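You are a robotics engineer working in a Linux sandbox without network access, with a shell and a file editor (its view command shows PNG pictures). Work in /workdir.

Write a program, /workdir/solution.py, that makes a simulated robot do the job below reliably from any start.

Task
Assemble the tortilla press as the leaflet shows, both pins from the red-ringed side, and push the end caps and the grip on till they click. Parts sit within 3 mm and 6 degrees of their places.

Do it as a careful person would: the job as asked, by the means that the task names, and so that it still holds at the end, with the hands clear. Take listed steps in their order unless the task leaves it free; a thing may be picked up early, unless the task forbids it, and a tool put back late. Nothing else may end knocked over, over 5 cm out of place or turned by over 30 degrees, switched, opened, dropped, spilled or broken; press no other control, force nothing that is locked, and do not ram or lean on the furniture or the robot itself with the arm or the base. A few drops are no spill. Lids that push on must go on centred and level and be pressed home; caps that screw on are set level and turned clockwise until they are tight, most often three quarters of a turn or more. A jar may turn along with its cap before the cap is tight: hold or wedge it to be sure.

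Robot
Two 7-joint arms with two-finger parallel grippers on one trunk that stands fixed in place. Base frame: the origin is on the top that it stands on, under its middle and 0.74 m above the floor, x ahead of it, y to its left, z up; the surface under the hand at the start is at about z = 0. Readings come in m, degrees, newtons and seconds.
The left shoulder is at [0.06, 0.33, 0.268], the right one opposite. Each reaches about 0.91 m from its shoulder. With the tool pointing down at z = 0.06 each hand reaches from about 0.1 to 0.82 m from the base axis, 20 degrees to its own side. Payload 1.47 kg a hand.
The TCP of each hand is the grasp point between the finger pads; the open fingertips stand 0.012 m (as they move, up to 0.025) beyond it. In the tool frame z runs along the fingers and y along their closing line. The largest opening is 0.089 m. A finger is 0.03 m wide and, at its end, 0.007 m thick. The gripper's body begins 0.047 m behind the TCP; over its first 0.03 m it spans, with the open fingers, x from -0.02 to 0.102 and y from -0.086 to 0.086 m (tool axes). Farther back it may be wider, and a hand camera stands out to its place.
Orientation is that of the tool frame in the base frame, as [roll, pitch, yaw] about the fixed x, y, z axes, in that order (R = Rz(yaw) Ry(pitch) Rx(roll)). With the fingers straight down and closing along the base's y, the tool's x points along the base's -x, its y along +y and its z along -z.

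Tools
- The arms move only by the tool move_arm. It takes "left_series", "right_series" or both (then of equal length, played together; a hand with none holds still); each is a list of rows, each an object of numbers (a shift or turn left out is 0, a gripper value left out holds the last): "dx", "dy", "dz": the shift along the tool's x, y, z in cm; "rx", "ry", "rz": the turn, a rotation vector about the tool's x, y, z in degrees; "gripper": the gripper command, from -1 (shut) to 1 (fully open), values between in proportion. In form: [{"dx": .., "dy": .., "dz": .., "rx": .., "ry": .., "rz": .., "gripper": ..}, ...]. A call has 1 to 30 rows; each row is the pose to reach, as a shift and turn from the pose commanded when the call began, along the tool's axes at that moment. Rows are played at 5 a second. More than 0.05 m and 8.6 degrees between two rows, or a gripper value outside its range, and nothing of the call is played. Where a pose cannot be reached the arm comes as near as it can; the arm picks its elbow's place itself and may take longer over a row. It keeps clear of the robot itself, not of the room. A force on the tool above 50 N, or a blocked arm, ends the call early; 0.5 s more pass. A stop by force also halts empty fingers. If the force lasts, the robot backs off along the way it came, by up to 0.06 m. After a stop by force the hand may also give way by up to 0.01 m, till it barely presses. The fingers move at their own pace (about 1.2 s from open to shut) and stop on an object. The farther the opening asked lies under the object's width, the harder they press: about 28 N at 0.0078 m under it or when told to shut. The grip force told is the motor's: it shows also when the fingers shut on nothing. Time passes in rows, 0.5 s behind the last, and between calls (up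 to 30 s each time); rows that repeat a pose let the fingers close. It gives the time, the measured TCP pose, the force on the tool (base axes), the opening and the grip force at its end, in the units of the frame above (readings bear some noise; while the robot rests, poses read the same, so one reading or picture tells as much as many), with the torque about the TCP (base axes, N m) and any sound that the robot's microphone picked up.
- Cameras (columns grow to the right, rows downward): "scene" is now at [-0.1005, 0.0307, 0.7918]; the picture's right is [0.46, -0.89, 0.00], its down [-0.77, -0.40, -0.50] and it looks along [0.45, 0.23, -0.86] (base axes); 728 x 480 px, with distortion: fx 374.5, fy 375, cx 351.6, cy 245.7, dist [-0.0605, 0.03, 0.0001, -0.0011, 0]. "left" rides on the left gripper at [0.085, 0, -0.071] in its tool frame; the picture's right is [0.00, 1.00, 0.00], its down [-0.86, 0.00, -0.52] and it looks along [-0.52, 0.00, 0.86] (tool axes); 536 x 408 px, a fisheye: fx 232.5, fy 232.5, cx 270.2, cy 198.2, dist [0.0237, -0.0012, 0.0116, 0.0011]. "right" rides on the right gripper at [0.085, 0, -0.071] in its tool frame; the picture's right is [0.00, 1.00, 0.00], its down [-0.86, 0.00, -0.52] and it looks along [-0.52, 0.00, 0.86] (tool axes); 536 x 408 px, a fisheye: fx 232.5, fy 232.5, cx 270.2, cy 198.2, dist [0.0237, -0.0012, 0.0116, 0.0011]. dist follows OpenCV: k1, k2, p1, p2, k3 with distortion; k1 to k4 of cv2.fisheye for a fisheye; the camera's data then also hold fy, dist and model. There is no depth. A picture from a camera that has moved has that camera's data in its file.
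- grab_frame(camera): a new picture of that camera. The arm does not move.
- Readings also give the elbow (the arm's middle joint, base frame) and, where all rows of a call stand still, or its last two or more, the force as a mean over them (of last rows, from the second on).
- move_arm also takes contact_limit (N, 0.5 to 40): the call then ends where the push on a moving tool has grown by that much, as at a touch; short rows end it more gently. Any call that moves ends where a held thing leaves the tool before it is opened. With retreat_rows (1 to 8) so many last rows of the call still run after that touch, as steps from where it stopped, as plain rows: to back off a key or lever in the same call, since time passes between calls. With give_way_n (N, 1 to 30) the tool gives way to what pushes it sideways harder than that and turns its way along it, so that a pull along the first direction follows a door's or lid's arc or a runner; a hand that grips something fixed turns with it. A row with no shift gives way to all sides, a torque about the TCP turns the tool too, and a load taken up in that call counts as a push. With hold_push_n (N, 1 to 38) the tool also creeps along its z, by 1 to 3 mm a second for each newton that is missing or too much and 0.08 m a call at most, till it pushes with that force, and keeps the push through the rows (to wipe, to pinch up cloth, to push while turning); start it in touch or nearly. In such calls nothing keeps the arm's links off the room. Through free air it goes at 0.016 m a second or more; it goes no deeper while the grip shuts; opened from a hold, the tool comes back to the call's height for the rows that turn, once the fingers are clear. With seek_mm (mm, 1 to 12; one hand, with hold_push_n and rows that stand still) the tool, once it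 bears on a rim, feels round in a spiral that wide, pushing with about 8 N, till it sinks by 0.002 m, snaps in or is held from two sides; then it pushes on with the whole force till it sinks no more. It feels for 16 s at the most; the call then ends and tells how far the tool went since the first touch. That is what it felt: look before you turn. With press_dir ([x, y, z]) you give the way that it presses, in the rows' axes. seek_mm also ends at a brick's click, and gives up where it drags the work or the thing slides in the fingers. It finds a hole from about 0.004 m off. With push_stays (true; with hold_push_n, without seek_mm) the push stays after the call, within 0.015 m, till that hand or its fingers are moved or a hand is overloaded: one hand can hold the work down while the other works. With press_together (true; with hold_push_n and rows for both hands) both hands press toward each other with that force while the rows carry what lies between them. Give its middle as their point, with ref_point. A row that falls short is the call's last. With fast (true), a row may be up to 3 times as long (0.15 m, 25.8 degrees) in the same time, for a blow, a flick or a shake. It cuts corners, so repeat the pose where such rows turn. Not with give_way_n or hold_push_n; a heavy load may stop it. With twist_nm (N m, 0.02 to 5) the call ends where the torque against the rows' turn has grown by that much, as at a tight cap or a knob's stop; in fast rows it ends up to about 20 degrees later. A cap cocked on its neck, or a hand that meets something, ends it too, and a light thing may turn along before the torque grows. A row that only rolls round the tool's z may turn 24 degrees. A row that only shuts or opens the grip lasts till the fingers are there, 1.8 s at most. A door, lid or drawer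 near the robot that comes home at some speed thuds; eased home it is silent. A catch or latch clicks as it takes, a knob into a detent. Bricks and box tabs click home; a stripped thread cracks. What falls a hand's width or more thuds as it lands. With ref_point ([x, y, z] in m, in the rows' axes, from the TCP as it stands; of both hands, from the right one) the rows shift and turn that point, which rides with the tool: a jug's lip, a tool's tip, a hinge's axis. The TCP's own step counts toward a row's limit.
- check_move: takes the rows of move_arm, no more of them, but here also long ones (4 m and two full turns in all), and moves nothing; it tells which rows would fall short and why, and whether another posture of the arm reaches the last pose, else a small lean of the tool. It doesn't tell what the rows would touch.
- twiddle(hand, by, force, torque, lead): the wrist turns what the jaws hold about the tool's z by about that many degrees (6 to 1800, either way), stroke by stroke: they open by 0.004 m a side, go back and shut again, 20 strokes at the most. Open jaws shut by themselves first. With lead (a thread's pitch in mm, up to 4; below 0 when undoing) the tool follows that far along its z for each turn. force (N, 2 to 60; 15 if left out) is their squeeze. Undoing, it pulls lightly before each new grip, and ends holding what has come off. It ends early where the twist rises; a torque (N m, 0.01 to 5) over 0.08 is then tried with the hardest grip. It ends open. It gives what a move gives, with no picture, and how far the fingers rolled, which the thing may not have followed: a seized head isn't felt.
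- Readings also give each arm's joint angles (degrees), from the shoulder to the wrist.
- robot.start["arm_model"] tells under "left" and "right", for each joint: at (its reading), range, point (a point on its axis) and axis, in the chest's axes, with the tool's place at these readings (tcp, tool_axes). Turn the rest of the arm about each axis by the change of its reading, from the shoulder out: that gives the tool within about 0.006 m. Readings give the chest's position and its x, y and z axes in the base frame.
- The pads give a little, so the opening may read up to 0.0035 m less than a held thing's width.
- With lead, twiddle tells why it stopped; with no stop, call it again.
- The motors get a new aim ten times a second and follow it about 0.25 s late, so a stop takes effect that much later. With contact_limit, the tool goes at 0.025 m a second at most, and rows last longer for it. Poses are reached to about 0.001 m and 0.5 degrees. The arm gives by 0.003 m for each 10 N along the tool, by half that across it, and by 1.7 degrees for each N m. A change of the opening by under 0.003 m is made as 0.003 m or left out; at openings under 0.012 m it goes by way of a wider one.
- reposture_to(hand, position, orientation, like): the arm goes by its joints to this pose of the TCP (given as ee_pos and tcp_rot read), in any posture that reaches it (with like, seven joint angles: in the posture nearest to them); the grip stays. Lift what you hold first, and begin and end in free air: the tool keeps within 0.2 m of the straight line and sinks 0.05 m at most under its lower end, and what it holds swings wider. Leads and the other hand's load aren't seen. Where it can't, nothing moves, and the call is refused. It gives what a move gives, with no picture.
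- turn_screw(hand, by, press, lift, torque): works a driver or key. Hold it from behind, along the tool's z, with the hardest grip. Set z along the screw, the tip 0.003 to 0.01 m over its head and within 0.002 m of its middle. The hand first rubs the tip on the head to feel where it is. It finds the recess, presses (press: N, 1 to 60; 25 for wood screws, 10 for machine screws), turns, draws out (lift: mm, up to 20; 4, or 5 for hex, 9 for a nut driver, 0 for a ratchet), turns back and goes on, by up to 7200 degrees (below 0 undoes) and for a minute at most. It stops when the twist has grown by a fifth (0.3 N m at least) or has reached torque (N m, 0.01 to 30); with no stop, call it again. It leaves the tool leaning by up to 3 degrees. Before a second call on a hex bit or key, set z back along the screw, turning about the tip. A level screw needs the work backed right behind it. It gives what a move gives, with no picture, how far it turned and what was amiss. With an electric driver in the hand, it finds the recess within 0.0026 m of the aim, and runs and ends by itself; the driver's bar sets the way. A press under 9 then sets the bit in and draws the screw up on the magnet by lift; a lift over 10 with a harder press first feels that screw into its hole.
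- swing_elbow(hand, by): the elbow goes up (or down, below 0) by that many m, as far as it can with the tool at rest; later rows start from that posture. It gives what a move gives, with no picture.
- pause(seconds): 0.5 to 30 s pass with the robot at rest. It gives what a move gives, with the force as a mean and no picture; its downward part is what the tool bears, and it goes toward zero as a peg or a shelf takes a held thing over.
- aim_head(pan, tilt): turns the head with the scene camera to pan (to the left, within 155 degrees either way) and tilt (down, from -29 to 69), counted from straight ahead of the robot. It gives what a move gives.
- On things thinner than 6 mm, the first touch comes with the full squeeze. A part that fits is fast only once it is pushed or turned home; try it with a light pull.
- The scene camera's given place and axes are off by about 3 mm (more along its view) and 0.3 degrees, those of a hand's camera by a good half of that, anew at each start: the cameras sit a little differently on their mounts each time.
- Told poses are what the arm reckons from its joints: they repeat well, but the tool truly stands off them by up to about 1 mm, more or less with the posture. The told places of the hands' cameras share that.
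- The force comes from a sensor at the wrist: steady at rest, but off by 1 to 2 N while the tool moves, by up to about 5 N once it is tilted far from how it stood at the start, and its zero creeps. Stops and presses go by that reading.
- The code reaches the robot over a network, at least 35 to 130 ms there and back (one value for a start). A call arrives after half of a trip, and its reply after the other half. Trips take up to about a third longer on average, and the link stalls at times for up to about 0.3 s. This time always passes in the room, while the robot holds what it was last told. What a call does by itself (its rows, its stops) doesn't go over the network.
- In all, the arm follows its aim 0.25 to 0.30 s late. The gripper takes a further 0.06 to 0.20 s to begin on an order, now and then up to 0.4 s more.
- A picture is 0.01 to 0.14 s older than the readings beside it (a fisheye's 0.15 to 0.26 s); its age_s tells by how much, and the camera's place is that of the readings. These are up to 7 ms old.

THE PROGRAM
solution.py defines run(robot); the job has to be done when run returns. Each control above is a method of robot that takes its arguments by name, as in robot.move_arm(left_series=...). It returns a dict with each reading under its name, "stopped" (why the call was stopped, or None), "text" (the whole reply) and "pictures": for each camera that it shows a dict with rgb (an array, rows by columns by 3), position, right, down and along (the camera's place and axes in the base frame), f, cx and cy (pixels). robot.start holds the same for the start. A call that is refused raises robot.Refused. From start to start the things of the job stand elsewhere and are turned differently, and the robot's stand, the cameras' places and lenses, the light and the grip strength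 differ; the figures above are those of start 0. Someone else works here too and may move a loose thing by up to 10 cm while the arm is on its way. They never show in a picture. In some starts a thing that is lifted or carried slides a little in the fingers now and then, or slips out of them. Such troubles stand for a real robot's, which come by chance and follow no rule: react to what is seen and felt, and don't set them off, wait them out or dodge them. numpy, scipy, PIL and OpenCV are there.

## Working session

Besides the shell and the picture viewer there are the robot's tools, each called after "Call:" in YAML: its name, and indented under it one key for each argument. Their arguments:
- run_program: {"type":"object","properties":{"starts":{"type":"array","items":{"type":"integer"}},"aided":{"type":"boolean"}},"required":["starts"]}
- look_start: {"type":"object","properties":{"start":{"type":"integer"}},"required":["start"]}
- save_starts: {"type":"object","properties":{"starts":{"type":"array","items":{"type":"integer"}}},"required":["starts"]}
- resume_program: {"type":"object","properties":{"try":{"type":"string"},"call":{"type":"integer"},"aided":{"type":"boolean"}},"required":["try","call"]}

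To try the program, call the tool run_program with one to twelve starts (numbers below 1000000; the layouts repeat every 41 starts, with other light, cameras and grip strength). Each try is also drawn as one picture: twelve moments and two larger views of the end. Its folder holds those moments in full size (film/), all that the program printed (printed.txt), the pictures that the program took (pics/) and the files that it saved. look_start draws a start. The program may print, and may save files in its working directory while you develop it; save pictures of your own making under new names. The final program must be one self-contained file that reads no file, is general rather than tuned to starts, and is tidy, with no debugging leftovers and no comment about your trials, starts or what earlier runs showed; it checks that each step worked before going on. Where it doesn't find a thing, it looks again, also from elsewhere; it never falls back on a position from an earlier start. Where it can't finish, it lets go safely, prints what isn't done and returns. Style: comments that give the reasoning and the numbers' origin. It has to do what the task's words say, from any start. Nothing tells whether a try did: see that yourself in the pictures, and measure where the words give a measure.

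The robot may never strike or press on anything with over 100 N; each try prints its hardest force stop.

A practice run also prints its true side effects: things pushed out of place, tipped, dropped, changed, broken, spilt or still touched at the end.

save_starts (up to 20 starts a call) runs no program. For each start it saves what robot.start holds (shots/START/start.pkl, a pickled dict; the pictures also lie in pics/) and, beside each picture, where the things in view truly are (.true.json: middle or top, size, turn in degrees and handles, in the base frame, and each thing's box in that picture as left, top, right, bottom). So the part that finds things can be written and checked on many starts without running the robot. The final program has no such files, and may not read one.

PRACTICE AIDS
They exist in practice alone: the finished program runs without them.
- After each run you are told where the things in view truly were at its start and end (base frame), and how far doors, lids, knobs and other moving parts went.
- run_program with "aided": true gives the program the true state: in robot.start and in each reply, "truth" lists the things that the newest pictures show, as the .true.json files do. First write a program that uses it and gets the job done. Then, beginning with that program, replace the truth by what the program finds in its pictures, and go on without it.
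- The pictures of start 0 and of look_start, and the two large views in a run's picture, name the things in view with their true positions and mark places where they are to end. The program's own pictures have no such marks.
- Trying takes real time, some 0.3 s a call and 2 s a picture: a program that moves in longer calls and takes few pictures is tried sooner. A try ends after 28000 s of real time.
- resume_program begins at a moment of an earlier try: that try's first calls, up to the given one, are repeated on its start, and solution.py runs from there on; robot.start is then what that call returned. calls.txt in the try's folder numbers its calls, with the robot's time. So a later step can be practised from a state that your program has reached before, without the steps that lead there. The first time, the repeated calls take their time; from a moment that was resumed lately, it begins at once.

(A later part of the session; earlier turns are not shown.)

```bash
cd /workdir && cat src/g_room.py src/h_arm.py
```

```text
# ----------------------------------------------------------------------------
# The things, how they are gripped, and the room that they leave for the arms
# ----------------------------------------------------------------------------

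class Mishap(Exception):
    """A step went wrong in a way that another attempt may put right."""


def grasps(point, yaws, leans, depth, width):
    """Tool poses in a part's frame (mm), with the camera towards each of the yaws.

    The 30 mm wide pads reach `depth` below the point and, at the height of the part's flank,
    15 mm ahead of it, however they lean. That keeps them off the table and off the ears."""
    result = []
    for yaw, lean in itertools.product(yaws, leans):
        leaning, angle, rise = upright((0, 0, 0), 0, lean), np.radians(abs(lean)), depth + 4.5
        corner = apply(leaning, (np.copysign(15, lean), 0, fingertip(width * MM) / MM))
        ahead = rise * np.tan(angle) if lean >= 0 else min(rise / np.tan(angle), 30 * np.cos(angle))
        tcp = np.array([15 - ahead, 0, -depth]) - corner
        result.append(pose(np.array(point) * MM) @ turn("z", yaw) @ pose(tcp * MM) @ leaning)
    return result


class Kind:
    """A sort of part. `width` is what the jaws read on it, `lies` the height of its origin on the
    table and `level` that of its outline. With the `fitting` grasps the camera sees the end that has
    to go in; the `other` ones only serve to lay it somewhere handier."""

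    def __init__(self, name, shape, colour=NOT_WOOD, lies=0, level=0, width=0, fitting=(), other=()):
        self.name, self.shape, self.colour = name, shape, colour
        self.lies, self.level, self.width = lies * MM, level * MM, width * MM
        self.fitting, self.grasps = list(fitting), list(fitting) + list(other)
        self.opening = self.width + 14 * MM
        # The middle of what shows in its colour, about which it is turned in a search.
        shown = np.vstack([s.corners for s in shape.solids if colour != RED or s.tone == "red"])
        self.middle = (shown.min(0) + shown.max(0)) / 2 * (1, 1, 0)
        self.size = np.ptp(shown, axis=0)[:2].min()

    def lying(self, x, y, yaw):
        return flat(x, y, yaw, self.lies) @ pose(-self.middle)


FORWARD, LEANS = (0, 12, 24, 35), (0, 12, -12, 24, -24, 35, -35)
BASES = Kind("base", BASE, level=24)
LINERS = Kind("liner", LINER, NOT_WOOD, 0, 3, 26, grasps((102, 0, 13), [180], LEANS, 8, 26),
              grasps((102, 0, 13), [0], LEANS, 8, 26))
# The plate weighs 5 N, so it is gripped over its centre of mass, 8 mm towards the lug.
PLATES = Kind("plate", PLATE, NOT_WOOD, 0, 4, 15.9, grasps((0, -8, 15), [-90, 90], LEANS, 8, 16))
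LEVERS = Kind("lever", LEVER, NOT_WOOD, 8, 10, 12, grasps((0, -80, 0), [90], (0, 12, -12, 24, 35), 5, 12),
              [G for y in (-80, -130) for G in grasps((0, y, 0), [90, -90], FORWARD, 5, 12)])
PINS = Kind("pin", PIN, RED, 11, 20, 19.3, grasps((17.5, 0, 0), [180], LEANS, 13, 20)
            + grasps((17.5, 0, 0), [180], FORWARD, 7.5, 20), grasps((9, 0, 0), [0], FORWARD, 7.5, 20))
CAPS = Kind("cap", CAP, BLACK, 10, 10, 20.7, grasps((-17.5, 0, 0), [0], FORWARD, 7.5, 21),
            grasps((-9, 0, 0), [0, 90, 180, -90], FORWARD, 7.5, 21))
GRIPS = Kind("grip", GRIP, BLACK, 11, 11, 21.3, grasps((-50, 0, 0), [0], (0, 12, -12, 24), 8, 21),
             grasps((-37, 0, 0), [0, 180], FORWARD, 8, 21))
LEAFLETS = Kind("leaflet", LEAFLET)
# The wooden rest under the pins, from the middle between their heads.
RESTS = Kind("pin rest", Shape([box((-53, -3), (-50, 50), (0, 22), "wood")], (), 10))


class Thing:
    """Something on the table, or riding on a carrier: a hand, or the base."""

    def __init__(self, kind, T=None):
        self.kind, self.name, self.shape = kind, kind.name, kind.shape
        self.carrier, self.offset = None, T
        self.inspected = False

    @property
    def pose(self):
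        return self.offset if self.carrier is None else self.carrier.pose @ self.offset

    @property
    def middle(self):
        return apply(self.pose, self.kind.middle)

    def put(self, T, carrier=None):
        self.carrier, self.offset = carrier, T if carrier is None else inv(carrier.pose) @ T


def ramp(value, enough):
    """0 where there is enough, rising to 1 where there is nothing."""
    return np.clip(1 - value / enough, 0, None) ** 2


class Room:
    BESIDE = 0.22       # what stands beside the table (a stove) may be this high

    def __init__(self):
        self.table = None
        self.leaflet, self.rest, self.base = Thing(LEAFLETS), Thing(RESTS), Thing(BASES)
        self.parts = [Thing(kind) for kind in (LINERS, PLATES, LEVERS, GRIPS, PINS, PINS, CAPS, CAPS)]

    @property
    def things(self):
        return [t for t in [self.leaflet, self.rest, self.base] + self.parts if t.offset is not None]

    @property
    def press(self):
        return [self.base] + [part for part in self.parts if part.carrier is self.base]

    @property
    def standing(self):
        return [t for t in self.things if t.carrier in (None, self.base)]

    def distance(self, points, but=()):
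        """How far points on the table are from its edge, the robot's feet and the things on it."""
        fixed = [(COLUMN, shift(*shoulder[:2])) for shoulder in SHOULDER.values()] + [(POLE, np.eye(4))]
        fixed += [(t.shape, t.pose) for t in self.standing if t not in but]
        return np.min([self.table.inside(points)] + [s.distance(apply(inv(T), points), 0.06) for s, T in fixed], 0)

    def clearance(self, posture, touching=(), load=None):
        """Per pose, the narrowest gap round the arm. Fingers may come close to the table and to the
        `touching` things."""
        middles, radii = posture.balls()
        if load is not None:
            hull = apply(load.offset, load.shape.hull) @ posture.poses[:, :3, :3].transpose(0, 2, 1)
            middles = np.concatenate([hull + posture.poses[:, None, :3, 3], middles], 1)
            radii = np.r_[np.zeros(hull.shape[1]), radii]
        tips = len(radii) - ARM_BALLS + FINGER_BALLS
        hand = len(radii) - ARM_BALLS + HAND_BALLS
        gaps = middles[..., 2] - radii
        gaps[:, :tips][gaps[:, :tips] > 1.5 * MM] = np.inf
        beside = np.maximum(self.table.inside(middles[:, :hand]), middles[:, :hand, 2] - self.BESIDE)
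        gaps[:, :hand] = np.minimum(gaps[:, :hand], beside - radii[:hand])
        gaps = np.minimum(gaps, self.table.from_wall(middles) - radii)
        solids = [(COLUMN, shift(*s[:2]), slice(hand if s is posture.shoulder else None)) for s in SHOULDER.values()]
        solids += [(POLE, np.eye(4), slice(None))]
        solids += [(t.shape, t.pose, slice(tips if t in touching else 0, None)) for t in self.standing]
        for shape, T, balls in solids:
            away = shape.distance(apply(inv(T), middles[:, balls]), radii[balls] + 0.03) - radii[balls]
            gaps[:, balls] = np.minimum(gaps[:, balls], away)
        return gaps.min(1)

    def strain(self, side, poses, opening, touching=()):
        """Per pose, how awkward it is: 0 if easy, about 1 at some limit, infinite beyond it."""
        shape, poses = np.shape(poses)[:-2], np.reshape(poses, (-1, 4, 4))
        posture = Posture(side, poses, opening)
        slack, cost = posture.slack(), np.full(len(poses), np.inf)
        able = slack > 0
        if able.any():
            free = self.clearance(Posture(side, poses[able], opening), touching) - 3 * MM
            cost[able] = np.where(free > 0, ramp(free, 0.014), np.inf)
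        # The last joint ends at 175 degrees; beyond it the elbow has to swing out.
        return (cost + ramp(slack, 0.03) + ramp(180 - np.abs(posture.roll), 25)).reshape(shape)


# ----------------------------------------------------------------------------
# Moving the arms
# ----------------------------------------------------------------------------

class Link:
    """The robot's calls and its latest readings."""

    def __init__(self, robot):
        self.robot, self.readings = robot, dict(robot.start)

    def call(self, name, **arguments):
        try:
            reply = getattr(self.robot, name)(**arguments)
        except self.robot.Refused as refusal:
            raise Mishap(f"{name} was refused: {refusal}") from None
        self.readings.update(reply)
        return reply


class Arm:
    """One arm. Rows count from the commanded pose, which is carried along in `pose`: readings are
    noisier than the arm's moves, so they only take over where a move didn't end as asked."""

    def __init__(self, link, room, side):
        self.link, self.room, self.side = link, room, side
        self.other = self.load = self.way_out = None
        self.gripping, self.heard = False, ""
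        self.pose = self.measured

    def reading(self, name):
        return self.link.readings[f"{self.side}_{name}"]

    @property
    def measured(self):
        return pose(self.reading("ee_pos"), Rotation.from_euler("xyz", self.reading("tcp_rot"), True).as_matrix())

    @property
    def opening(self):
        return self.reading("opening")

    @property
    def posture(self):
        return Posture(self.side, self.pose, self.opening, self.reading("elbow"))

    def rows(self, poses, opening=None):
        rows = []
        for D in inv(self.pose) @ np.array(poses):
            values = np.r_[100 * D[:3, 3], np.degrees(rotvec(D))].tolist()
            rows.append(dict(zip(("dx", "dy", "dz", "rx", "ry", "rz"), values)))
            if opening is not None:
                rows[-1]["gripper"] = float(np.clip(2 * opening / OPEN - 1, -1, 1))
        return {f"{self.side}_series": rows}

    def follow(self, poses, opening=None, **options):
        """Plays the poses and tells whether the tool got to the last one."""
        self.heard = ""
        for k in range(0, len(poses), 30):
            batch = poses[k:k + 30]
            reply = self.link.call("move_arm", **self.rows(batch, opening), **options)
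            self.heard += reply.get("heard") or ""
            # Under load the arm gives by up to 3 mm for each 10 N.
            distance, angle = gap(self.measured, batch[-1])
            arrived = not reply["stopped"] and distance < 0.008 and angle < 3
            self.pose = batch[-1] if arrived else self.measured
            if self.load and self.opening < self.load.kind.width - 5 * MM:
                part, self.load, self.gripping = self.load, None, False
                part.put(part.kind.lying(*part.middle[:2], yaw_of(part.pose)))
                part.inspected = False
                raise Mishap(f"the {part.name} slipped out of the fingers")
            if not arrived:
                return False
        return True

    def line(self, goal, step=0.02, **options):
        """Straight to the goal. Its repeat lets the arm, which lags, come to rest before a picture."""
        return self.follow(steps(self.pose, goal, step) + [goal], **options)

    def lift(self, height):
        return self.line(moved(self.pose, height * UP))

    def grip(self):
        self.follow([self.pose], 0)
        self.follow([self.pose])
        self.gripping = True
        return self.opening

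    def release(self, opening):
        if self.load:
            self.load.put(self.load.pose)
        self.load, self.gripping, self.way_out = None, False, None
        self.follow([self.pose], opening)

    def polar(self, T, roll):
        """Radius, bearing and height from the arm's foot, and twist, lean and tilt. Moving evenly in these
        goes round the foot and winds the last joint the way that it can."""
        tilt, lean, yaw = Rotation.from_matrix((T @ turn("x", 180))[:3, :3]).as_euler("xyz", True)
        out = T[:2, 3] - SHOULDER[self.side][:2]
        return np.array([np.hypot(*out), heading(out), T[2, 3], roll + wrap(yaw - heading(out) - roll), lean, tilt])

    def unpolar(self, radius, bearing, z, twist, lean=0, tilt=0):
        return flat(*SHOULDER[self.side][:2], bearing, z) @ upright((radius, 0, 0), twist, lean) @ turn("x", tilt)

    def route(self, goal, opening, avoid):
        """The shortest of some ways to the goal, at several heights and radii, that keeps its distance."""
        a = self.polar(self.pose, self.reading("joint angles")[6] * (1 if self.side == "left" else -1))
        b = self.polar(goal, Posture(self.side, goal).roll[0])
        if abs(a[3] + wrap(b[3] - a[3])) < 188:
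            b[3] = a[3] + wrap(b[3] - a[3])
        best, poses = np.inf, None
        for rise, radius in itertools.product((None, 0, 0.04, 0.09, 0.15, 0.22), (None, 0.32, 0.45)):
            ups = [a.copy(), b.copy()]
            for up in ups:
                up[2] = up[2] if rise is None else max(a[2], b[2]) + rise
                if radius:
                    up[0], up[4] = radius, up[4] if self.load else 0
            way = [self.pose]
            for p, q in zip([a] + ups, ups + [b]):
                d = q - p
                length = np.linalg.norm((d[0], np.radians(d[1]) * max(p[0], q[0]), d[2]))
                count = int(np.ceil(max(length / 0.035, np.linalg.norm((d[1] + d[3], d[4], d[5])) / 7.5)))
                way += [self.unpolar(*(p + d * (k + 1) / count)) for k in range(count)]
            if len(way) < best:
                cost = len(way) + self.risk(way, opening, avoid)
                if cost < best:
                    best, poses = cost, way[1:] + [goal]
        if poses is None:
            raise Mishap(f"the {self.side} arm has no free way")
        return poses

    def risk(self, way, opening, avoid):
        """A way should keep 25 mm off everything and 10 mm inside the reach, except near its ends."""
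        posture = Posture(self.side, way, opening)
        free = self.room.clearance(posture, load=self.load)
        if avoid:
            free = np.minimum(free, apart(posture.balls(), self.other.posture.balls())[:, 0] - 0.02)
        risk, grown = 0, 0.01 * np.arange(len(way))
        for margin, wanted in ((free, 0.025), (posture.slack(), 0.01)):
            eased = np.minimum(margin[0] + grown, margin[-1] + grown[::-1])
            if (margin < np.minimum(eased - 0.012, 0.002)).any():
                return np.inf
            risk += 3000 * np.max(np.minimum(eased, wanted) - margin)
        return risk

    def go(self, goal, opening=None, then=()):
        """Through free air to the goal. The other arm steps aside, also for the poses to come."""
        width = self.opening if opening is None else max(opening, self.opening)
        poses = self.route(goal, width, self.other.gripping)
        if not self.other.gripping:
            self.other.step_aside(Posture(self.side, poses[::2] + [goal] + list(then), width).balls())
        self.travel(poses, opening)

    def travel(self, poses, opening=None):
        if not self.follow(poses, opening):
            raise Mishap(f"the {self.side} hand didn't get where it should")
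        # Turning the hand swings the elbow out, where the planning doesn't expect it.
        natural = Posture(self.side, self.pose)
        sunk = natural.elbow[0, 2] - self.reading("elbow")[2]
        if sunk > 0.04 and abs(natural.roll[0]) < 160:
            self.link.call("swing_elbow", hand=self.side, by=float(sunk))

    def step_aside(self, swept):
        if apart(swept, self.posture.balls()).min() > 0.05:
            return
        twist = np.clip(self.posture.roll[0], -90, 90)
        places = np.array([self.unpolar(radius, bearing, z, twist)
                           for radius in (0.26, 0.36) for bearing in range(-135, 136, 15) for z in (0.16, 0.28)])
        free = apart(Posture(self.side, places, self.opening).balls(), swept).min(1)
        cost = (self.room.strain(self.side, places, self.opening) + 10 * ramp(free, 0.1)
                + np.linalg.norm(places[:, :3, 3] - self.pose[:3, 3], axis=1))
        self.travel(self.route(places[cost.argmin()], self.opening, True))
```

```bash
cd /workdir && cat src/i_plan.py src/j_sight.py
```

```text
# ----------------------------------------------------------------------------
# Planning: which hand and grasp for each step, and where the press has to stand for them
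# ----------------------------------------------------------------------------

HOVER = 0.05 * UP       # above a grasp: the fingertips are then clear of all loose parts


class Seat:
    """Where a part belongs in the press's frame, and where it stands off before it goes in (mm)."""

    def __init__(self, kind, place, stand_off, yaw=0):
        self.kind, self.pose = kind, pose(np.array(place) * MM) @ turn("z", yaw)
        self.stand_off = np.array(stand_off) * MM
        # It arrives with its underside at 85 mm, clear of the tall ears' 72 mm.
        self.arrival = self.stand_off + UP * (0.085 - self.pose[2, 3] - self.stand_off[2] - kind.shape.low[2])

    def way(self, press):
        return np.array([press @ moved(self.pose, by) for by in (self.arrival, self.stand_off, 0 * UP, HOVER)])


LINER_SEAT = Seat(LINERS, (0, 0, 24), (0, 0, 10))
PLATE_SEAT = Seat(PLATES, (0, 0, 28), (0, 0, 26))
LEVER_SEAT = Seat(LEVERS, (0, 115, 62), (0, 0, 24))
GRIP_SEAT = Seat(GRIPS, (0, -59, 62), (0, -68, 0), 90)
PIN_SEATS = [Seat(PINS, np.add(hinge, (22.7, 0, 0.3)), (68, 0, 0)) for hinge in (HINGE, PIVOT)]
CAP_SEATS = [Seat(CAPS, np.add(hinge, (-23, 0, 0.3)), (-22, 0, 0)) for hinge in (HINGE, PIVOT)]

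# Tool poses in the press's frame: the wide open jaws over a pin's head and its cap; the jaws on
# a tall ear, to hold the press; the jaws on the far tongue, to draw it along.
SQUEEZES = [grasps(hinge, [90, -90], (0, 12, -12, 24, -24), 9, 83) for hinge in (HINGE, PIVOT)]
HOLDS = [G for x in (26, -26) for G in grasps(np.add(PIVOT, (x, 0, 0)), [0, 180], (0, 12, -12, 24), 8, 21)]
TOWS = grasps((0, 112, 19), [90, -90], [0], 7, 44)
HOLD_OPENING, TOW_OPENING = 0.035, 0.062


def leaning(poses):
    """A cost for the fingers' lean: upright grasps have the most pad on the part."""
    return 4 * (1 + np.asarray(poses)[..., 2, 2])


class Planner:
    def __init__(self, room):
        self.room = room

    def picking(self, side, part, grasps, places):
        """The cost of gripping the part, per place where it might lie and per grasp."""
        poses = np.reshape(places, (-1, 1, 4, 4)) @ np.array(grasps)
        strain = self.room.strain(side, [poses, pose(HOVER) @ poses], part.kind.opening,
                                  [part, self.room.rest] + (self.room.press if part.carrier else []))
        return strain.max(0) + leaning(grasps)

    def seating(self, side, seat):
        """The cost of bringing a part to its seat, per fitting grasp."""
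        poses = seat.way(self.room.base.pose)[:, None] @ np.array(seat.kind.fitting)
        cost = self.room.strain(side, poses, seat.kind.opening, self.room.press).max(0)
        if seat is GRIP_SEAT and np.isfinite(cost).any():
            cost += self.holding(side, poses[2]).min(1)
        return cost

    def working(self, side, tools, opening):
        """The cost of each of the tool poses at the press."""
        poses = self.room.base.pose @ np.array(tools)
        return self.room.strain(side, [poses, pose(HOVER) @ poses], opening, self.room.press).max(0) + leaning(tools)

    def holding(self, side, poses):
        """The cost of each hold for the other hand, per pose of this one."""
        other = OTHER[side]
        free = apart(Posture(side, poses, GRIPS.opening).balls(),
                     Posture(other, self.room.base.pose @ np.array(HOLDS), HOLD_OPENING).balls()) - 0.03
        return self.working(other, HOLDS, HOLD_OPENING) + np.where(free > 0, ramp(free, 0.04), np.inf)

    def direct(self, part, seat):
        """The ways to take the part straight to its seat, as (cost, side, grasp), the best first."""
        ways = []
        for side in SHOULDER:
            costs = self.picking(side, part, part.kind.fitting, part.pose)[0] + self.seating(side, seat)
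            ways += [(cost, side, G) for cost, G in zip(costs, part.kind.fitting) if np.isfinite(cost)]
        return sorted(ways, key=lambda way: way[0])

    def spots(self, part):
        """Free places on the table for the part, the nearest first."""
        table = self.room.table
        places = np.array([table.frame @ part.kind.lying(x, y, yaw)
                           for x in np.arange(-table.half[0], table.half[0], 0.05)
                           for y in np.arange(-table.half[1], table.half[1], 0.05) for yaw in range(0, 360, 45)])
        places = places[np.argsort(np.linalg.norm(places[:, :2, 3] - part.pose[:2, 3], axis=1))]
        for batch in np.array_split(places, 20):
            hulls = part.shape.hull @ batch[:, :3, :3].transpose(0, 2, 1) + batch[:, None, :3, 3]
            free = batch[self.room.distance(hulls, [part]).min(1) > 0.035]
            if len(free):
                yield free

    def nearest_spot(self, side, part):
        for places in self.spots(part):
            costs = self.picking(side, part, [inv(part.offset)], places)[:, 0]
            if costs.min() < leaning(part.offset) + 0.5:
                return places[costs.argmin()]
        raise Mishap(f"there is no room to lay the {part.name} down")

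    def lay_aside(self, part, seat, holds):
        """Where to lay the part with one of the holds (cost, side, grasp), so that it can go
        straight to its seat from there. Gives (cost, side, grasp, place), or None."""
        seating, best = {side: self.seating(side, seat) for side in SHOULDER}, (np.inf,)
        for rank, places in enumerate(self.spots(part)):
            if best[0] < 0.1 * rank + min(hold[0] for hold in holds) + min(map(min, seating.values())) + 0.2:
                break
            onward = np.min([(self.picking(side, part, part.kind.fitting, places) + seating[side]).min(1)
                             for side in SHOULDER], 0)
            places, onward = places[np.isfinite(onward)], onward[np.isfinite(onward)]
            for cost, side, G in holds if len(places) else ():
                costs = cost + 0.1 * rank + onward + self.picking(side, part, [G], places)[:, 0]
                if costs.min() < best[0]:
                    best = costs.min(), side, G, places[costs.argmin()]
        return best if np.isfinite(best[0]) else None

    def holds(self, part):
        """All the ways to lift the part, as (cost, side, grasp), the best first."""
        ways = [(cost, side, G) for side in SHOULDER
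                for cost, G in zip(self.picking(side, part, part.kind.grasps, part.pose)[0], part.kind.grasps)]
        return sorted((way for way in ways if np.isfinite(way[0])), key=lambda way: way[0])

    def remaining(self, pickings, limit):
        """The cost of the steps from the first pin on, with the press where it is."""
        total = 0
        for seat in PIN_SEATS + CAP_SEATS + [GRIP_SEAT, LEVER_SEAT]:
            total += min((self.seating(side, seat) + pickings[seat.kind, side]).min() for side in SHOULDER)
            if total > limit:
                return np.inf
        return total + sum(min(self.working(side, tools, OPEN).min() for side in SHOULDER) for tools in SQUEEZES)

    def work_place(self):
        """If the arms can't do the rest well where the press stands: the side, the tool pose
        on the press and the press's poses on the way to a better place. Else None."""
        base, start = self.room.base, self.room.base.pose
        # A part that can't go straight to its seat has to be laid down between. A pin could roll away then.
        pickings = {(part.kind, side): np.minimum(self.picking(side, part, part.kind.fitting, part.pose)[0],
                                                  4 if part.kind is PINS else 0.5)
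                    for part in self.room.parts if part.carrier is None for side in SHOULDER}
        best, way = self.remaining(pickings, np.inf), None
        moves = [(2 + 6 * np.hypot(x, y) + abs(yaw) / 60, moved(start @ turn("z", yaw), (x, y, 0)))
                 for x in np.arange(-0.2, 0.21, 0.04) for y in np.arange(-0.28, 0.29, 0.04)
                 for yaw in range(-90, 91, 15)]
        for cost, goal in sorted(moves, key=lambda move: move[0]):
            if cost >= best:
                break
            if not self.stands_free([goal]):
                continue
            base.put(goal)
            cost += self.remaining(pickings, best - cost)
            base.put(start)
            if cost < best:
                strain, *tow = self.tow(goal)
                if cost + strain < best:
                    best, way = cost + strain, tow
        return way

    def stands_free(self, places):
        hull = np.vstack([apply(inv(self.room.base.pose) @ t.pose, t.shape.hull[::2]) for t in self.room.press])
        return self.room.distance(np.array([apply(T, hull) for T in places]), self.room.press).min() > 0.012

    def tow(self, goal):
        """Drawn by its far tongue, the press turns about a point 40 mm to the other side of its middle,
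        like a cart. So it is turned, moved along its y and turned again; the jaws then bear no twist."""
        base, start, axle = self.room.base, self.room.base.pose, shift(0, -0.04, 0)
        a, b = start @ axle, goal @ axle
        course = wrap(2 * (heading(b[:2, 3] - a[:2, 3]) - heading(a[:2, 1]))) / 2 if gap(a, b)[0] > 0.01 else 0
        stations = [a, a @ turn("z", course), pose(b[:3, 3], (a @ turn("z", course))[:3, :3]), b]
        places = [start] + [T @ inv(axle) for A, B in zip(stations, stations[1:]) for T in steps(A, B, 0.01, 4)]
        best = np.inf, None, None, places
        if self.stands_free(places[3::2]):
            for side, G in itertools.product(SHOULDER, TOWS):
                poses = np.array(places) @ G
                base.put(shift(0, 0, -1))
                cost = self.room.strain(side, [poses, pose(HOVER) @ poses], TOW_OPENING).max()
                base.put(start)
                if cost < best[0] and np.ptp(Posture(side, poses).roll) < 180:
                    best = cost, side, G, places
        return best


# ----------------------------------------------------------------------------
# Looking: finding the things, and measuring them again before each use
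# ----------------------------------------------------------------------------

# The share of a thing's edges that must show where they should: to find it, and to know it again.
# Plain parts show nearly all of theirs; on the base, metal often stands against metal.
FOUND = {BASES: 0.45, PLATES: 0.6, LINERS: 0.75, LEVERS: 0.6, GRIPS: 0.75, PINS: 0.6, CAPS: 0.75}
KNOWN = 0.35


class Sight:
    def __init__(self, link, room, arms):
        self.link, self.room, self.arms = link, room, arms
        self.mounts = {side: np.eye(4) for side in arms}
        self.finger_views = {side: [] for side in arms}

    def picture(self, camera, data):
        """A picture with its camera's true place, and with the robot's own body masked out."""
        picture = Picture(data)
        if camera in self.arms:
            self.arms[camera].pose = picture.frame @ inv(CAMERA)
            self.calibrate(self.arms[camera], data)
            picture.frame = picture.frame @ self.mounts[camera]
        for arm in self.arms.values():
            middles, radii = arm.posture.balls()
            first = -6 if arm.side == camera else 0
            picture.cover_balls(middles[0, first:], radii[first:])
            picture.cover(apply(shift(*SHOULDER[arm.side][:2]), solid.corners) for solid in COLUMN.solids)
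            if arm.side == camera:
                picture.cover(apply(arm.pose, piece) for piece in hand_outline(arm.opening))
        picture.cover(solid.corners for solid in POLE.solids)
        return picture

    def calibrate(self, arm, data):
        """The cameras sit up to 3 mm off on their mounts. The open fingers show by how much."""
        views, nominal = self.finger_views[arm.side], pose(CAMERA[:3, 3])
        if arm.opening > OPEN - 0.5 * MM and len(views) < 5:
            views.append(Picture(data, CAMERA))
            seen = Fit(FINGER_EDGES, nominal, views, (2, 2, 2, 0.17, 0.17, 0.17), 16).pose
            self.mounts[arm.side] = inv(CAMERA) @ nominal @ inv(seen) @ CAMERA

    def look(self, camera):
        return self.picture(camera, self.link.call("grab_frame", camera=camera)["pictures"][camera])

    def look_round(self):
        pictures = []
        for pan in (-45, 0, 45):
            self.link.call("aim_head", pan=pan, tilt=60)
            pictures.append(self.look("scene"))
        return pictures

    def view(self, points, normal, height, sides=None):
        """Takes a free hand to where its camera sees the most of a face at these points, and looks."""
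        options, aim = [], points.mean(0) * (1, 1, 0) + height * UP
        offsets = np.linspace(-1, 1, 5) * (0.08 + height)
        poses = np.array([upright(aim + (x, y, 0), yaw) for x in offsets for y in offsets for yaw in range(0, 360, 30)])
        for side in sides or [side for side, arm in self.arms.items() if not arm.gripping]:
            arm, lens = self.arms[side], copy.copy(self.finger_views[side][0])
            lens.cover(hand_outline(OPEN))
            gain = []
            for T in poses:
                lens.frame = T @ CAMERA
                gain.append(np.mean(np.sqrt(lens.density(points, normal)) * lens.shows(lens.project(points), border=40)))
            winding = np.abs(Posture(side, poses).roll - arm.posture.roll[0])
            cost = (self.room.strain(side, poses, OPEN) + winding / 400 - 25 * (height + 0.07) * np.array(gain)
                    + np.linalg.norm(poses[:, :3, 3] - arm.pose[:3, 3], axis=1))
            options += [(c, side, T) for c, T, g in zip(cost, poses, gain) if np.isfinite(c) and g > 0]
        if not options:
            return None
        _, side, T = min(options, key=lambda option: option[0])
        self.arms[side].go(T, OPEN)
        return self.look(side)

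    def fill_in(self, pictures):
        """Adds the hands' views of those stretches of the table that the pictures miss or show too small."""
        room, table = self.room, self.room.table
        screens = [(LEAFLET, room.leaflet.pose)]
        points = Plan([], table.frame, table.half, 0.01).points
        wanted = (room.distance(points, room.parts + [room.base, room.rest]) > 0.03) & (
            apply(inv(room.leaflet.pose), points)[..., 1] < 0)
        wanted &= np.min([np.linalg.norm((points - s)[..., :2], axis=-1) for s in SHOULDER.values()], 0) < 0.75
        for _ in range(5):
            # A cap needs some 6 pixels across to be noticed.
            wanted &= Plan(pictures, table.frame, table.half, 0.01, screens).density < 0.08
            unseen = ndimage.gaussian_filter(wanted.astype(float), 5)
            if not ndimage.binary_erosion(wanted, np.ones((3, 3))).any():
                break
            near = wanted & (np.linalg.norm(points - points.reshape(-1, 3)[unseen.argmax()], axis=-1) < 0.15)
            pictures = pictures + list(filter(None, [self.view(points[near][::3], UP, 0.2)]))
            wanted &= ~near
        return pictures

    def survey(self):
        room = self.room
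        pictures = [self.picture(camera, data) for camera, data in self.link.robot.start["pictures"].items()]
        pictures += self.look_round()
        room.table = Table(pictures)
        room.leaflet.put(find_leaflet(pictures, room.table).pose)
        room.table.face(room.leaflet.pose)
        missing = self.search([room.base] + room.parts, self.fill_in(pictures))
        for thing in missing:
            self.find(thing)
        pins = [part for part in room.parts if part.kind is PINS]
        if gap(pins[0].pose, pins[1].pose)[0] < 0.07:
            room.rest.put(flat(*(pins[0].pose + pins[1].pose)[:2, 3] / 2, yaw_of(pins[0].pose + pins[1].pose)))

    def screens(self, but):
        return [(t.shape, t.pose) for t in self.room.things if t not in but]

    def search(self, things, pictures, around=None):
        """Looks for things all over the table, or within 0.14 m of a point. Gives those not found."""
        room, missing = self.room, list(things)
        frame, half = room.table.frame, room.table.half + 0.05
        if around is not None:
            frame, half = shift(*around[:2]), (0.3, 0.3)
        # The large things go first, to be masked out for the small ones. The three discs look alike
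        # from afar, so each disc goes to the thing whose edges it fits best.
        for kinds in ((BASES, PLATES, LINERS), (LEVERS,), (GRIPS,), (PINS,), (CAPS,)):
            offers, unknown = [], missing + [t for t in room.parts if t.carrier in missing]
            for kind in kinds:
                if any(thing.kind is kind for thing in missing):
                    plan = Plan(pictures, frame @ shift(z=kind.level), half, screens=self.screens(unknown))
                    allowed = room.table.inside(plan.points) > 0.02
                    if around is not None:
                        allowed &= np.linalg.norm((plan.points - around)[..., :2], axis=-1) < 0.14
                    offers += self.offers(kind, plan, allowed, pictures, self.screens(missing))
            taken = []
            for _, kind, T in sorted(offers, key=lambda offer: -offer[0]):
                thing = next((t for t in missing if t.kind is kind), None)
                if thing and all(np.linalg.norm(apply(T, kind.middle) - t.middle) > 0.6 * t.kind.size for t in taken):
                    thing.put(T)
                    thing.inspected = kind in (LINERS, PLATES)
                    missing.remove(thing)
                    taken.append(thing)
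        return missing

    @staticmethod
    def offers(kind, plan, allowed, pictures, screens):
        small = kind in (PINS, CAPS)
        for score, x, y, yaws in plan.matches(kind.shape, kind.middle, kind.colour, allowed, 3, 360 if small else 6):
            if score > 0.25:
                poses = [kind.lying(x, y, yaw) for yaw in (range(0, 360, 30) if small else yaws[:3])]
                if kind is PINS:
                    poses = [shift(z=0.0085) @ T for T in poses]
                best = max(pictures, key=lambda p: Edges(p, kind.shape, poses[0], 1, screens).weight.sum())
                fit = max((Fit(kind.shape, T, [best], (6, 6, 0, 0, 0, 10), 8, screens) for T in poses),
                          key=lambda fit: fit.score)
                if fit.score > FOUND[kind]:
                    yield score * fit.score, kind, fit.pose

    def find(self, thing, picture=None):
        """Finds a thing that isn't where it was: nearby first, then anywhere, from all sides."""
        if thing.offset is not None:
            around = thing.middle
            if picture and not self.search([thing], [picture], around):
                return
            picture = self.view(around + 0.06 * ring("z", (0, 0, 0), 0, 1, 8), UP, 0.2)
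            if picture and not self.search([thing], [picture], around):
                return
        if self.search([thing], self.fill_in(self.look_round())):
            raise Mishap(f"the {thing.name} is nowhere to be seen")

    def track(self, thing, picture, tight, loose):
        """Measures a thing again. It is taken to be within `tight` of its last pose, unless it fits clearly
        better within `loose`: one view can't tell all freedoms apart. Tells whether it is there."""
        screens = self.screens([thing])
        fit = Fit(thing.shape, thing.pose, [picture], tight, 6, screens)
        far = Fit(thing.shape, thing.pose, [picture], loose, 16, screens)
        fit = far if far.score > fit.score + 0.05 else fit
        if fit.score > KNOWN and fit.count > 10:
            thing.put(fit.pose, thing.carrier)
            return True
        return False

    def hole(self, part, picture, T):
        """How much darker the middle of the end face at T is than its rim; None if it doesn't show."""
        inner, outer = (apply(T, np.vstack([ring("x", (0, 0, 0), 0, r, 12) for r in radii]) * MM)
                        for radii in ((1, 2.5), (7, 8)))
        if T[:3, 0] @ unit(picture.frame[:3, 3] - T[:3, 3]) < 0.35 or not picture.shows(picture.project(outer)).all():
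            return None
        inner, outer = (np.median(picture.sample(picture.tones, picture.project(p))[:, 0]) for p in (inner, outer))
        return 1 - (inner + 3) / (outer + 3)

    def inspect(self, part):
        """A close look. Caps and the grip are alike at both ends but for the hole, which is looked for."""
        kind = part.kind
        for _ in range(3):
            picture = self.view(apply(part.pose, part.shape.hull), UP, 0.06 + 0.4 * np.ptp(part.shape.hull, axis=0).max())
            before = part.middle
            if picture is None or self.search([part], [picture], before):
                self.find(part)
            elif np.linalg.norm(part.middle - before) < 0.03:
                break
        if kind in (CAPS, GRIPS):
            ends = [part.pose, part.pose @ pose(2 * kind.middle) @ turn("z", 180)]
            darkness = [self.hole(part, picture, T) for T in ends]
            for k, T in enumerate(ends):
                if darkness[k] is None and max(d or 0 for d in darkness) < 0.3:
                    picture = self.view(T[None, :3, 3], T[:3, 0], 0.07)
                    if picture:
                        ends[k] = Fit(part.shape, T, [picture], (2, 2, 0, 0, 0, 4), 8, self.screens([part])).pose
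                        darkness[k] = self.hole(part, picture, ends[k])
            part.put(ends[int(np.argmax([0.15 if d is None else d for d in darkness]))])
        part.inspected = True
```

```bash
cd /workdir && cat src/b_solids.py src/d_camera.py
```

```text
# ----------------------------------------------------------------------------
# Shapes: each thing is a set of convex solids, with sample points on their edges
# ----------------------------------------------------------------------------

class Solid:
    """A convex solid spanned by rings of corners (mm), all of equal count."""

    def __init__(self, rings, tone, creases=True):
        rings = np.asarray(rings, float) * MM
        count, sides = rings.shape[:2]
        self.tone, self.corners = tone, rings.reshape(-1, 3)
        self.middle = self.corners.mean(0)
        self.radius = np.linalg.norm(self.corners - self.middle, axis=1).max()
        ahead = np.roll(rings, -1, axis=1)

        def outward(normal, point):
            return unit(normal) * np.sign(np.sum(normal * (point - self.middle), -1, keepdims=True))

        wall = outward(np.cross(ahead[:-1] - rings[:-1], rings[1:] - rings[:-1]), rings[:-1])
        ends = [outward(np.cross(r[1] - r[0], r[2] - r[1]), r[0]) for r in (rings[0], rings[-1])]
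        self.normals = np.vstack([wall.reshape(-1, 3), ends])
        self.offsets = np.sum(self.normals * np.vstack([rings[:-1].reshape(-1, 3), rings[0, 0], rings[-1, 0]]), 1)
        faces = np.concatenate([np.tile(ends[0], (1, sides, 1)), wall, np.tile(ends[1], (1, sides, 1))])
        edges = [(rings[k, i], ahead[k, i], faces[k, i], faces[k + 1, i]) for k in range(count) for i in range(sides)]
        edges += [(rings[k, i], rings[k + 1, i], wall[k, i - 1], wall[k, i])
                  for k in range(count - 1) for i in range(sides)]
        # Faces that meet at under 60 degrees show no edge of their own, only an outline.
        self.edges = [(a, b, m, n, creases and m @ n < 0.5) for a, b, m, n in edges]


def box(xs, ys, zs, tone, creases=True):
    return Solid([[(xs[0], ys[0], z), (xs[1], ys[0], z), (xs[1], ys[1], z), (xs[0], ys[1], z)] for z in zs],
                 tone, creases)


def ring(axis, centre, place, radius, sides):
    angle = (np.arange(sides) + 0.5) * 2 * np.pi / sides
    k = "xyz".index(axis)
    points = np.tile(np.asarray(centre, float), (sides, 1))
    points[:, k] += place
    points[:, (k + 1) % 3] += radius * np.cos(angle)
    points[:, (k + 2) % 3] += radius * np.sin(angle)
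    return points


def lathe(axis, centre, profile, tone, sides=24, creases=True):
    """A solid of revolution; profile lists (place along the axis, radius)."""
    return Solid([ring(axis, centre, s, r, sides) for s, r in profile], tone, creases)


def mark(points, normal, closed=False):
    """Edges along points (mm) on a face with that normal: a recess, a hole's mouth."""
    points, normal = np.asarray(points, float) * MM, unit(normal)
    return [(a, b, normal, normal, True) for a, b in zip(points if closed else points[:-1], np.roll(points, -1, 0))]


class Shape:
    def __init__(self, solids, marks=(), spacing=1.5):
        self.solids = solids
        rows = []
        for k, edges in enumerate([solid.edges for solid in solids] + [marks]):
            for a, b, m, n, crease in edges:
                length = np.linalg.norm(b - a)
                count = max(1, int(round(length / (spacing * MM))))
                rows += [(*(a + (b - a) * (i + 0.5) / count), *((b - a) / length), *m, *n, crease, k, length / count)
                         for i in range(count)]
        rows = np.array(rows)
        # Edges that lie on or inside another solid of the same thing can't be seen.
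        seen = np.ones(len(rows), bool)
        for k, solid in enumerate(solids):
            outside = (rows[:, :3] @ solid.normals.T - solid.offsets).max(1) > 0.1 * MM
            seen &= outside | (rows[:, 13] == k) | (rows[:, 13] == len(solids))
        rows = rows[seen]
        self.points, self.tangents, self.left, self.right = (rows[:, i:i + 3] for i in (0, 3, 6, 9))
        self.crease, self.owner, self.length = rows[:, 12] > 0, rows[:, 13].astype(int), rows[:, 14]
        self.corners = np.vstack([s.corners for s in solids] or [self.points])
        self.low, self.high = self.corners.min(0), self.corners.max(0)
        # A thinner set of points, one in each cell of 12 mm, stands for the shape when it is carried.
        self.hull = self.points[np.unique(np.round(self.points / (12 * MM)), axis=0, return_index=True)[1]]

    def distance(self, points, within):
        """How far the points are from the shape at least; close to the truth if less than `within`."""
        result = np.linalg.norm(points - np.clip(points, self.low, self.high), axis=-1)
        near = result < within
        if near.any():
            faces = np.min([(points[near] @ s.normals.T - s.offsets).max(1) for s in self.solids], 0)
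            result[near] = np.where(faces < 0, faces, np.maximum(faces, result[near]))
        return result

    def hides(self, eye, points, skin=0.2 * MM):
        """Which points the shape hides from the eye (all in the shape's frame)."""
        hidden = np.zeros(len(points), bool)
        rays = points - eye
        for solid in self.solids:
            share = np.clip(rays @ (solid.middle - eye) / np.sum(rays * rays, 1), 0, 1)
            near = np.flatnonzero(np.linalg.norm(eye + share[:, None] * rays - solid.middle, axis=1) < solid.radius)
            if len(near):
                slope = rays[near] @ solid.normals.T
                room = solid.offsets - skin - solid.normals @ eye
                cross = room / np.where(np.abs(slope) < 1e-12, 1e-12, slope)
                enter = np.where(slope < 0, cross, 0).max(1)
                leave = np.where(slope >= 0, cross, 1).min(1)
                hidden[near[enter < np.minimum(leave, 1)]] = True
        return hidden

    def edges_from(self, eye):
        """The edge samples that show from the eye, and which of them are outline."""
        to_eye = eye - self.points
        left, right = np.sum(self.left * to_eye, 1) > 0, np.sum(self.right * to_eye, 1) > 0
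        index = np.flatnonzero((left != right) | (self.crease & left))
        index = index[~self.hides(eye, self.points[index])]
        return index, (left != right)[index]


# ----------------------------------------------------------------------------
# Pictures, and fitting a shape's edges to them
# ----------------------------------------------------------------------------

class Picture:
    def __init__(self, data, frame=None):
        self.rgb = np.ascontiguousarray(data["rgb"])
        self.height, self.width = self.rgb.shape[:2]
        self.fisheye = data["model"] == "fisheye"
        self.focal = np.array([data["f"], data["fy"]], float)
        self.centre = np.array([data["cx"], data["cy"]], float)
        self.dist = np.array(data["dist"], float)
        axes = Rotation.from_matrix(np.array([data[k] for k in ("right", "down", "along")], float).T).as_matrix()
        self.frame = pose(data["position"], axes) if frame is None else frame
        self.blind = np.zeros((self.height, self.width), bool)
        # Brightness and two colour differences. The latter count double: grey metal and
        # wood are often equally bright, and shadows have no colour edge.
        mix = np.array([[0.33, 0.34, 0.33], [1.0, 0.0, -1.0], [0.6, -1.2, 0.6]], np.float32)
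        self.tones = cv2.GaussianBlur(self.rgb.astype(np.float32) @ mix.T, (0, 0), 0.6)
        if self.fisheye:
            rows, columns = np.ogrid[:self.height, :self.width]
            self.blind |= np.hypot(columns - self.centre[0], rows - self.centre[1]) > 260

    def colours(self):
        """Per pixel, from 0 to 1: not wood, red, black. The wood itself serves as the white card:
        its yellowness lies about 0.5 above that of all the parts, whatever the light."""
        r, g, b = cv2.split(cv2.GaussianBlur(self.rgb.astype(np.float32), (0, 0), 0.7) + 4)
        yellow, red, light = np.log((r + g) / (2 * b)), np.log(r / g), (r + g + b) / 3
        wood = (yellow > 0.36) & (red < 0.5) & (light > 35) & ~self.blind
        if not wood.any():
            wood = ~self.blind
        red = np.clip((red - np.median(red[wood]) - 0.2) / 0.3, 0, 1)
        grey = np.clip((np.median(yellow[wood]) - 0.15 - yellow) / 0.2, 0, 1)
        dark = np.clip((0.62 - light / np.median(light[wood])) / 0.2, 0, 1)
        return cv2.merge([np.maximum(grey, red), red, dark * np.minimum(2 * grey, 1) * (1 - red)])

    def covered(self, bodies, margin=2):
        """The blind pixels, and those that convex bodies (each given by points) cover."""
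        mask = np.zeros((self.height, self.width), np.uint8)
        for points in bodies:
            if ((points - self.frame[:3, 3]) @ self.frame[:3, 2] > 0).any():
                cv2.fillConvexPoly(mask, cv2.convexHull(np.round(self.project(points)).astype(np.int32)), 1)
        return self.blind | (cv2.dilate(mask, np.ones((2 * margin + 1,) * 2, np.uint8)) > 0)

    def cover(self, bodies):
        self.blind = self.covered(bodies)

    def cover_balls(self, middles, radii):
        eye, rims = self.frame[:3, 3], []
        angles = np.linspace(0, 2 * np.pi, 16, endpoint=False)[:, None]
        for middle, radius in zip(middles, radii):
            ray = unit(middle - eye)
            spread = np.arcsin(min(radius / np.linalg.norm(middle - eye), 0.8))
            if np.arccos(ray @ self.frame[:3, 2]) - spread < 1.15:
                u = unit(np.cross(ray, self.frame[:3, 0] + 0.37 * self.frame[:3, 1]))
                rims.append(eye + ray + np.tan(spread) * (np.cos(angles) * u + np.sin(angles) * np.cross(ray, u)))
        self.cover(rims)

    def project(self, points):
        x, y, z = np.moveaxis((points - self.frame[:3, 3]) @ self.frame[:3, :3], -1, 0)
        k = self.dist
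        if self.fisheye:
            r = np.maximum(np.hypot(x, y), 1e-12)
            t = np.minimum(np.arctan2(r, z), 1.6)
            t2 = t * t
            s = t * (1 + t2 * (k[0] + t2 * (k[1] + t2 * (k[2] + t2 * k[3])))) / r
            return np.stack([x * s, y * s], -1) * self.focal + self.centre
        z = np.maximum(z, 0.3 * np.hypot(x, y) + 1e-9)
        x, y = x / z, y / z
        r2 = x * x + y * y
        s = 1 + r2 * (k[0] + r2 * (k[1] + r2 * k[4]))
        return np.stack([x * s + 2 * k[2] * x * y + k[3] * (r2 + 2 * x * x),
                         y * s + k[2] * (r2 + 2 * y * y) + 2 * k[3] * x * y], -1) * self.focal + self.centre

    def density(self, points, normal):
        """About how many pixels the picture has for a square millimetre of a face at each point."""
        rays = self.frame[:3, 3] - points
        return (self.focal[0] * MM) ** 2 * np.maximum(rays @ normal, 0) / np.linalg.norm(rays, axis=-1) ** 3

    def shows(self, pixels, blind=None, border=3):
        blind = self.blind if blind is None else blind
        u, v = np.round(np.moveaxis(pixels, -1, 0)).astype(int)
        inside = (u >= border) & (v >= border) & (u < self.width - border) & (v < self.height - border)
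        return inside & ~blind[np.clip(v, 0, self.height - 1), np.clip(u, 0, self.width - 1)]

    @staticmethod
    def sample(image, pixels):
        grid = pixels.reshape(len(pixels), -1, 2).astype(np.float32)
        values = cv2.remap(image, grid, None, cv2.INTER_LINEAR, borderMode=cv2.BORDER_REPLICATE)
        return values.reshape(pixels.shape[:-1] + image.shape[2:])


class Edges:
    """The edges of a shape at pose T that show in a picture, with the picture's edges near each."""

    def __init__(self, picture, shape, T, reach, screens=()):
        self.picture = picture
        eye = picture.frame[:3, 3]
        index, outline = shape.edges_from(apply(inv(T), eye))
        points = apply(T, shape.points[index])
        pixels = picture.project(points)
        along = picture.project(points + 1e-4 * shape.tangents[index] @ T[:3, :3].T) - pixels
        keep = picture.shows(pixels)
        for other, place in screens:
            keep &= ~other.hides(apply(inv(place), eye), apply(inv(place), points), skin=-0.6 * MM)
        self.index, self.pixels, along = index[keep], pixels[keep], along[keep]
        self.points = shape.points[self.index]
        # A sample counts by the picture length it stands for, up to 3 pixels.
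        span = np.linalg.norm(along, axis=1) / 1e-4 * shape.length[self.index]
        self.weight = np.minimum(span / 3, 1) * np.where(outline[keep], 1.0, 0.6)
        along = unit(along)
        self.normals = np.stack([-along[:, 1], along[:, 0]], 1)
        self.offsets = self.strength = np.zeros((len(self.index), 1))
        if len(self.index):
            self.search(along, reach)

    def search(self, along, reach):
        steps = np.arange(-2 * reach - 2, 2 * reach + 3) * 0.5
        grid = (self.pixels[:, None, None] + steps[None, :, None, None] * self.normals[:, None, None]
                + np.array([-1.0, 0.0, 1.0])[None, None, :, None] * along[:, None, None])
        profile = self.picture.sample(self.picture.tones, grid).mean(2)
        slope = np.linalg.norm(profile[:, 2:] - profile[:, :-2], axis=2)
        slope /= 20 + 0.8 * profile[:, 1:-1, 0].mean(1, keepdims=True)
        a, b, c = slope[:, :-2], slope[:, 1:-1], slope[:, 2:]
        peaks = np.where((b > a) & (b >= c), b, 0)
        places = steps[2:-2] + 0.25 * (c - a) / np.maximum(2 * b - a - c, 1e-9) * (peaks > 0)
        best = np.argsort(-peaks, axis=1)[:, :4]
        self.offsets = np.take_along_axis(places, best, 1)
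        # Grain and the seams of the wood stay under 2 % a pixel; 12 % is a clear edge.
        self.strength = np.clip((np.take_along_axis(peaks, best, 1) - 0.02) / 0.10, 0, 1.5)

    def miss(self, T):
        return np.sum((self.picture.project(apply(T, self.points)) - self.pixels) * self.normals, 1)

    def pull(self, T, blur):
        """Per sample: how far (pixels) the nearby edges pull, how surely, and how well one matches."""
        away = self.offsets - self.miss(T)[:, None]
        match = self.strength * np.exp(-0.5 * (away / blur) ** 2)
        total = match.sum(1)
        return np.sum(match * away, 1) / np.maximum(total, 1e-9), self.weight * total / (total + 0.15), total


def nudge(T, step):
    """T shifted by step[:3] and turned about its own origin by step[3:] (radians, outer axes)."""
    return pose(T[:3, 3] + step[:3], from_rotvec(step[3:]) @ T[:3, :3])


class Fit:
    """The pose near T at which a shape's edges match the pictures best.

    spread tells how far the pose may be off along and about each of its axes (mm, degrees;
    0 holds it), reach how far to look for edges (pixels). score is the share of the expected edges that were found, count their amount."""

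    def __init__(self, shape, T, pictures, spread, reach=8, screens=()):
        spread = np.array(spread, float) * ([MM] * 3 + [np.pi / 180] * 3)
        basis = (np.kron(np.eye(2), T[:3, :3]) * spread)[:, spread > 0]
        start, x = T, np.zeros(basis.shape[1])
        blurs = [b for b in (8, 5, 3, 2) if b <= reach / 2] + [1.2, 0.7]
        for blur in blurs:
            seen = [Edges(p, shape, T, int(max(3, 2.2 * blur)), screens) for p in pictures]
            for _ in range(4):
                normal, push = np.eye(len(x)), -x
                for edges in seen:
                    away, weight, _ = edges.pull(T, blur)
                    here = edges.miss(T)
                    slope = np.stack([edges.miss(nudge(start, basis @ (x + d))) - here
                                      for d in 1e-3 * np.eye(len(x))], 1) / 1e-3
                    # Neighbouring samples err alike, so each counts as if it were 2 pixels off.
                    weighted = slope.T * weight / max(blur, 2.0) ** 2
                    normal, push = normal + weighted @ slope, push + weighted @ away
                x = x + np.linalg.solve(normal, push)
                T = nudge(start, basis @ x)
        self.pose = T
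        seen = [Edges(p, shape, T, 3, screens) for p in pictures]
        self.count = sum(e.weight.sum() for e in seen)
        self.score = sum(e.weight @ np.minimum(e.pull(T, 0.9)[2], 1) for e in seen) / max(self.count, 1e-9)
```

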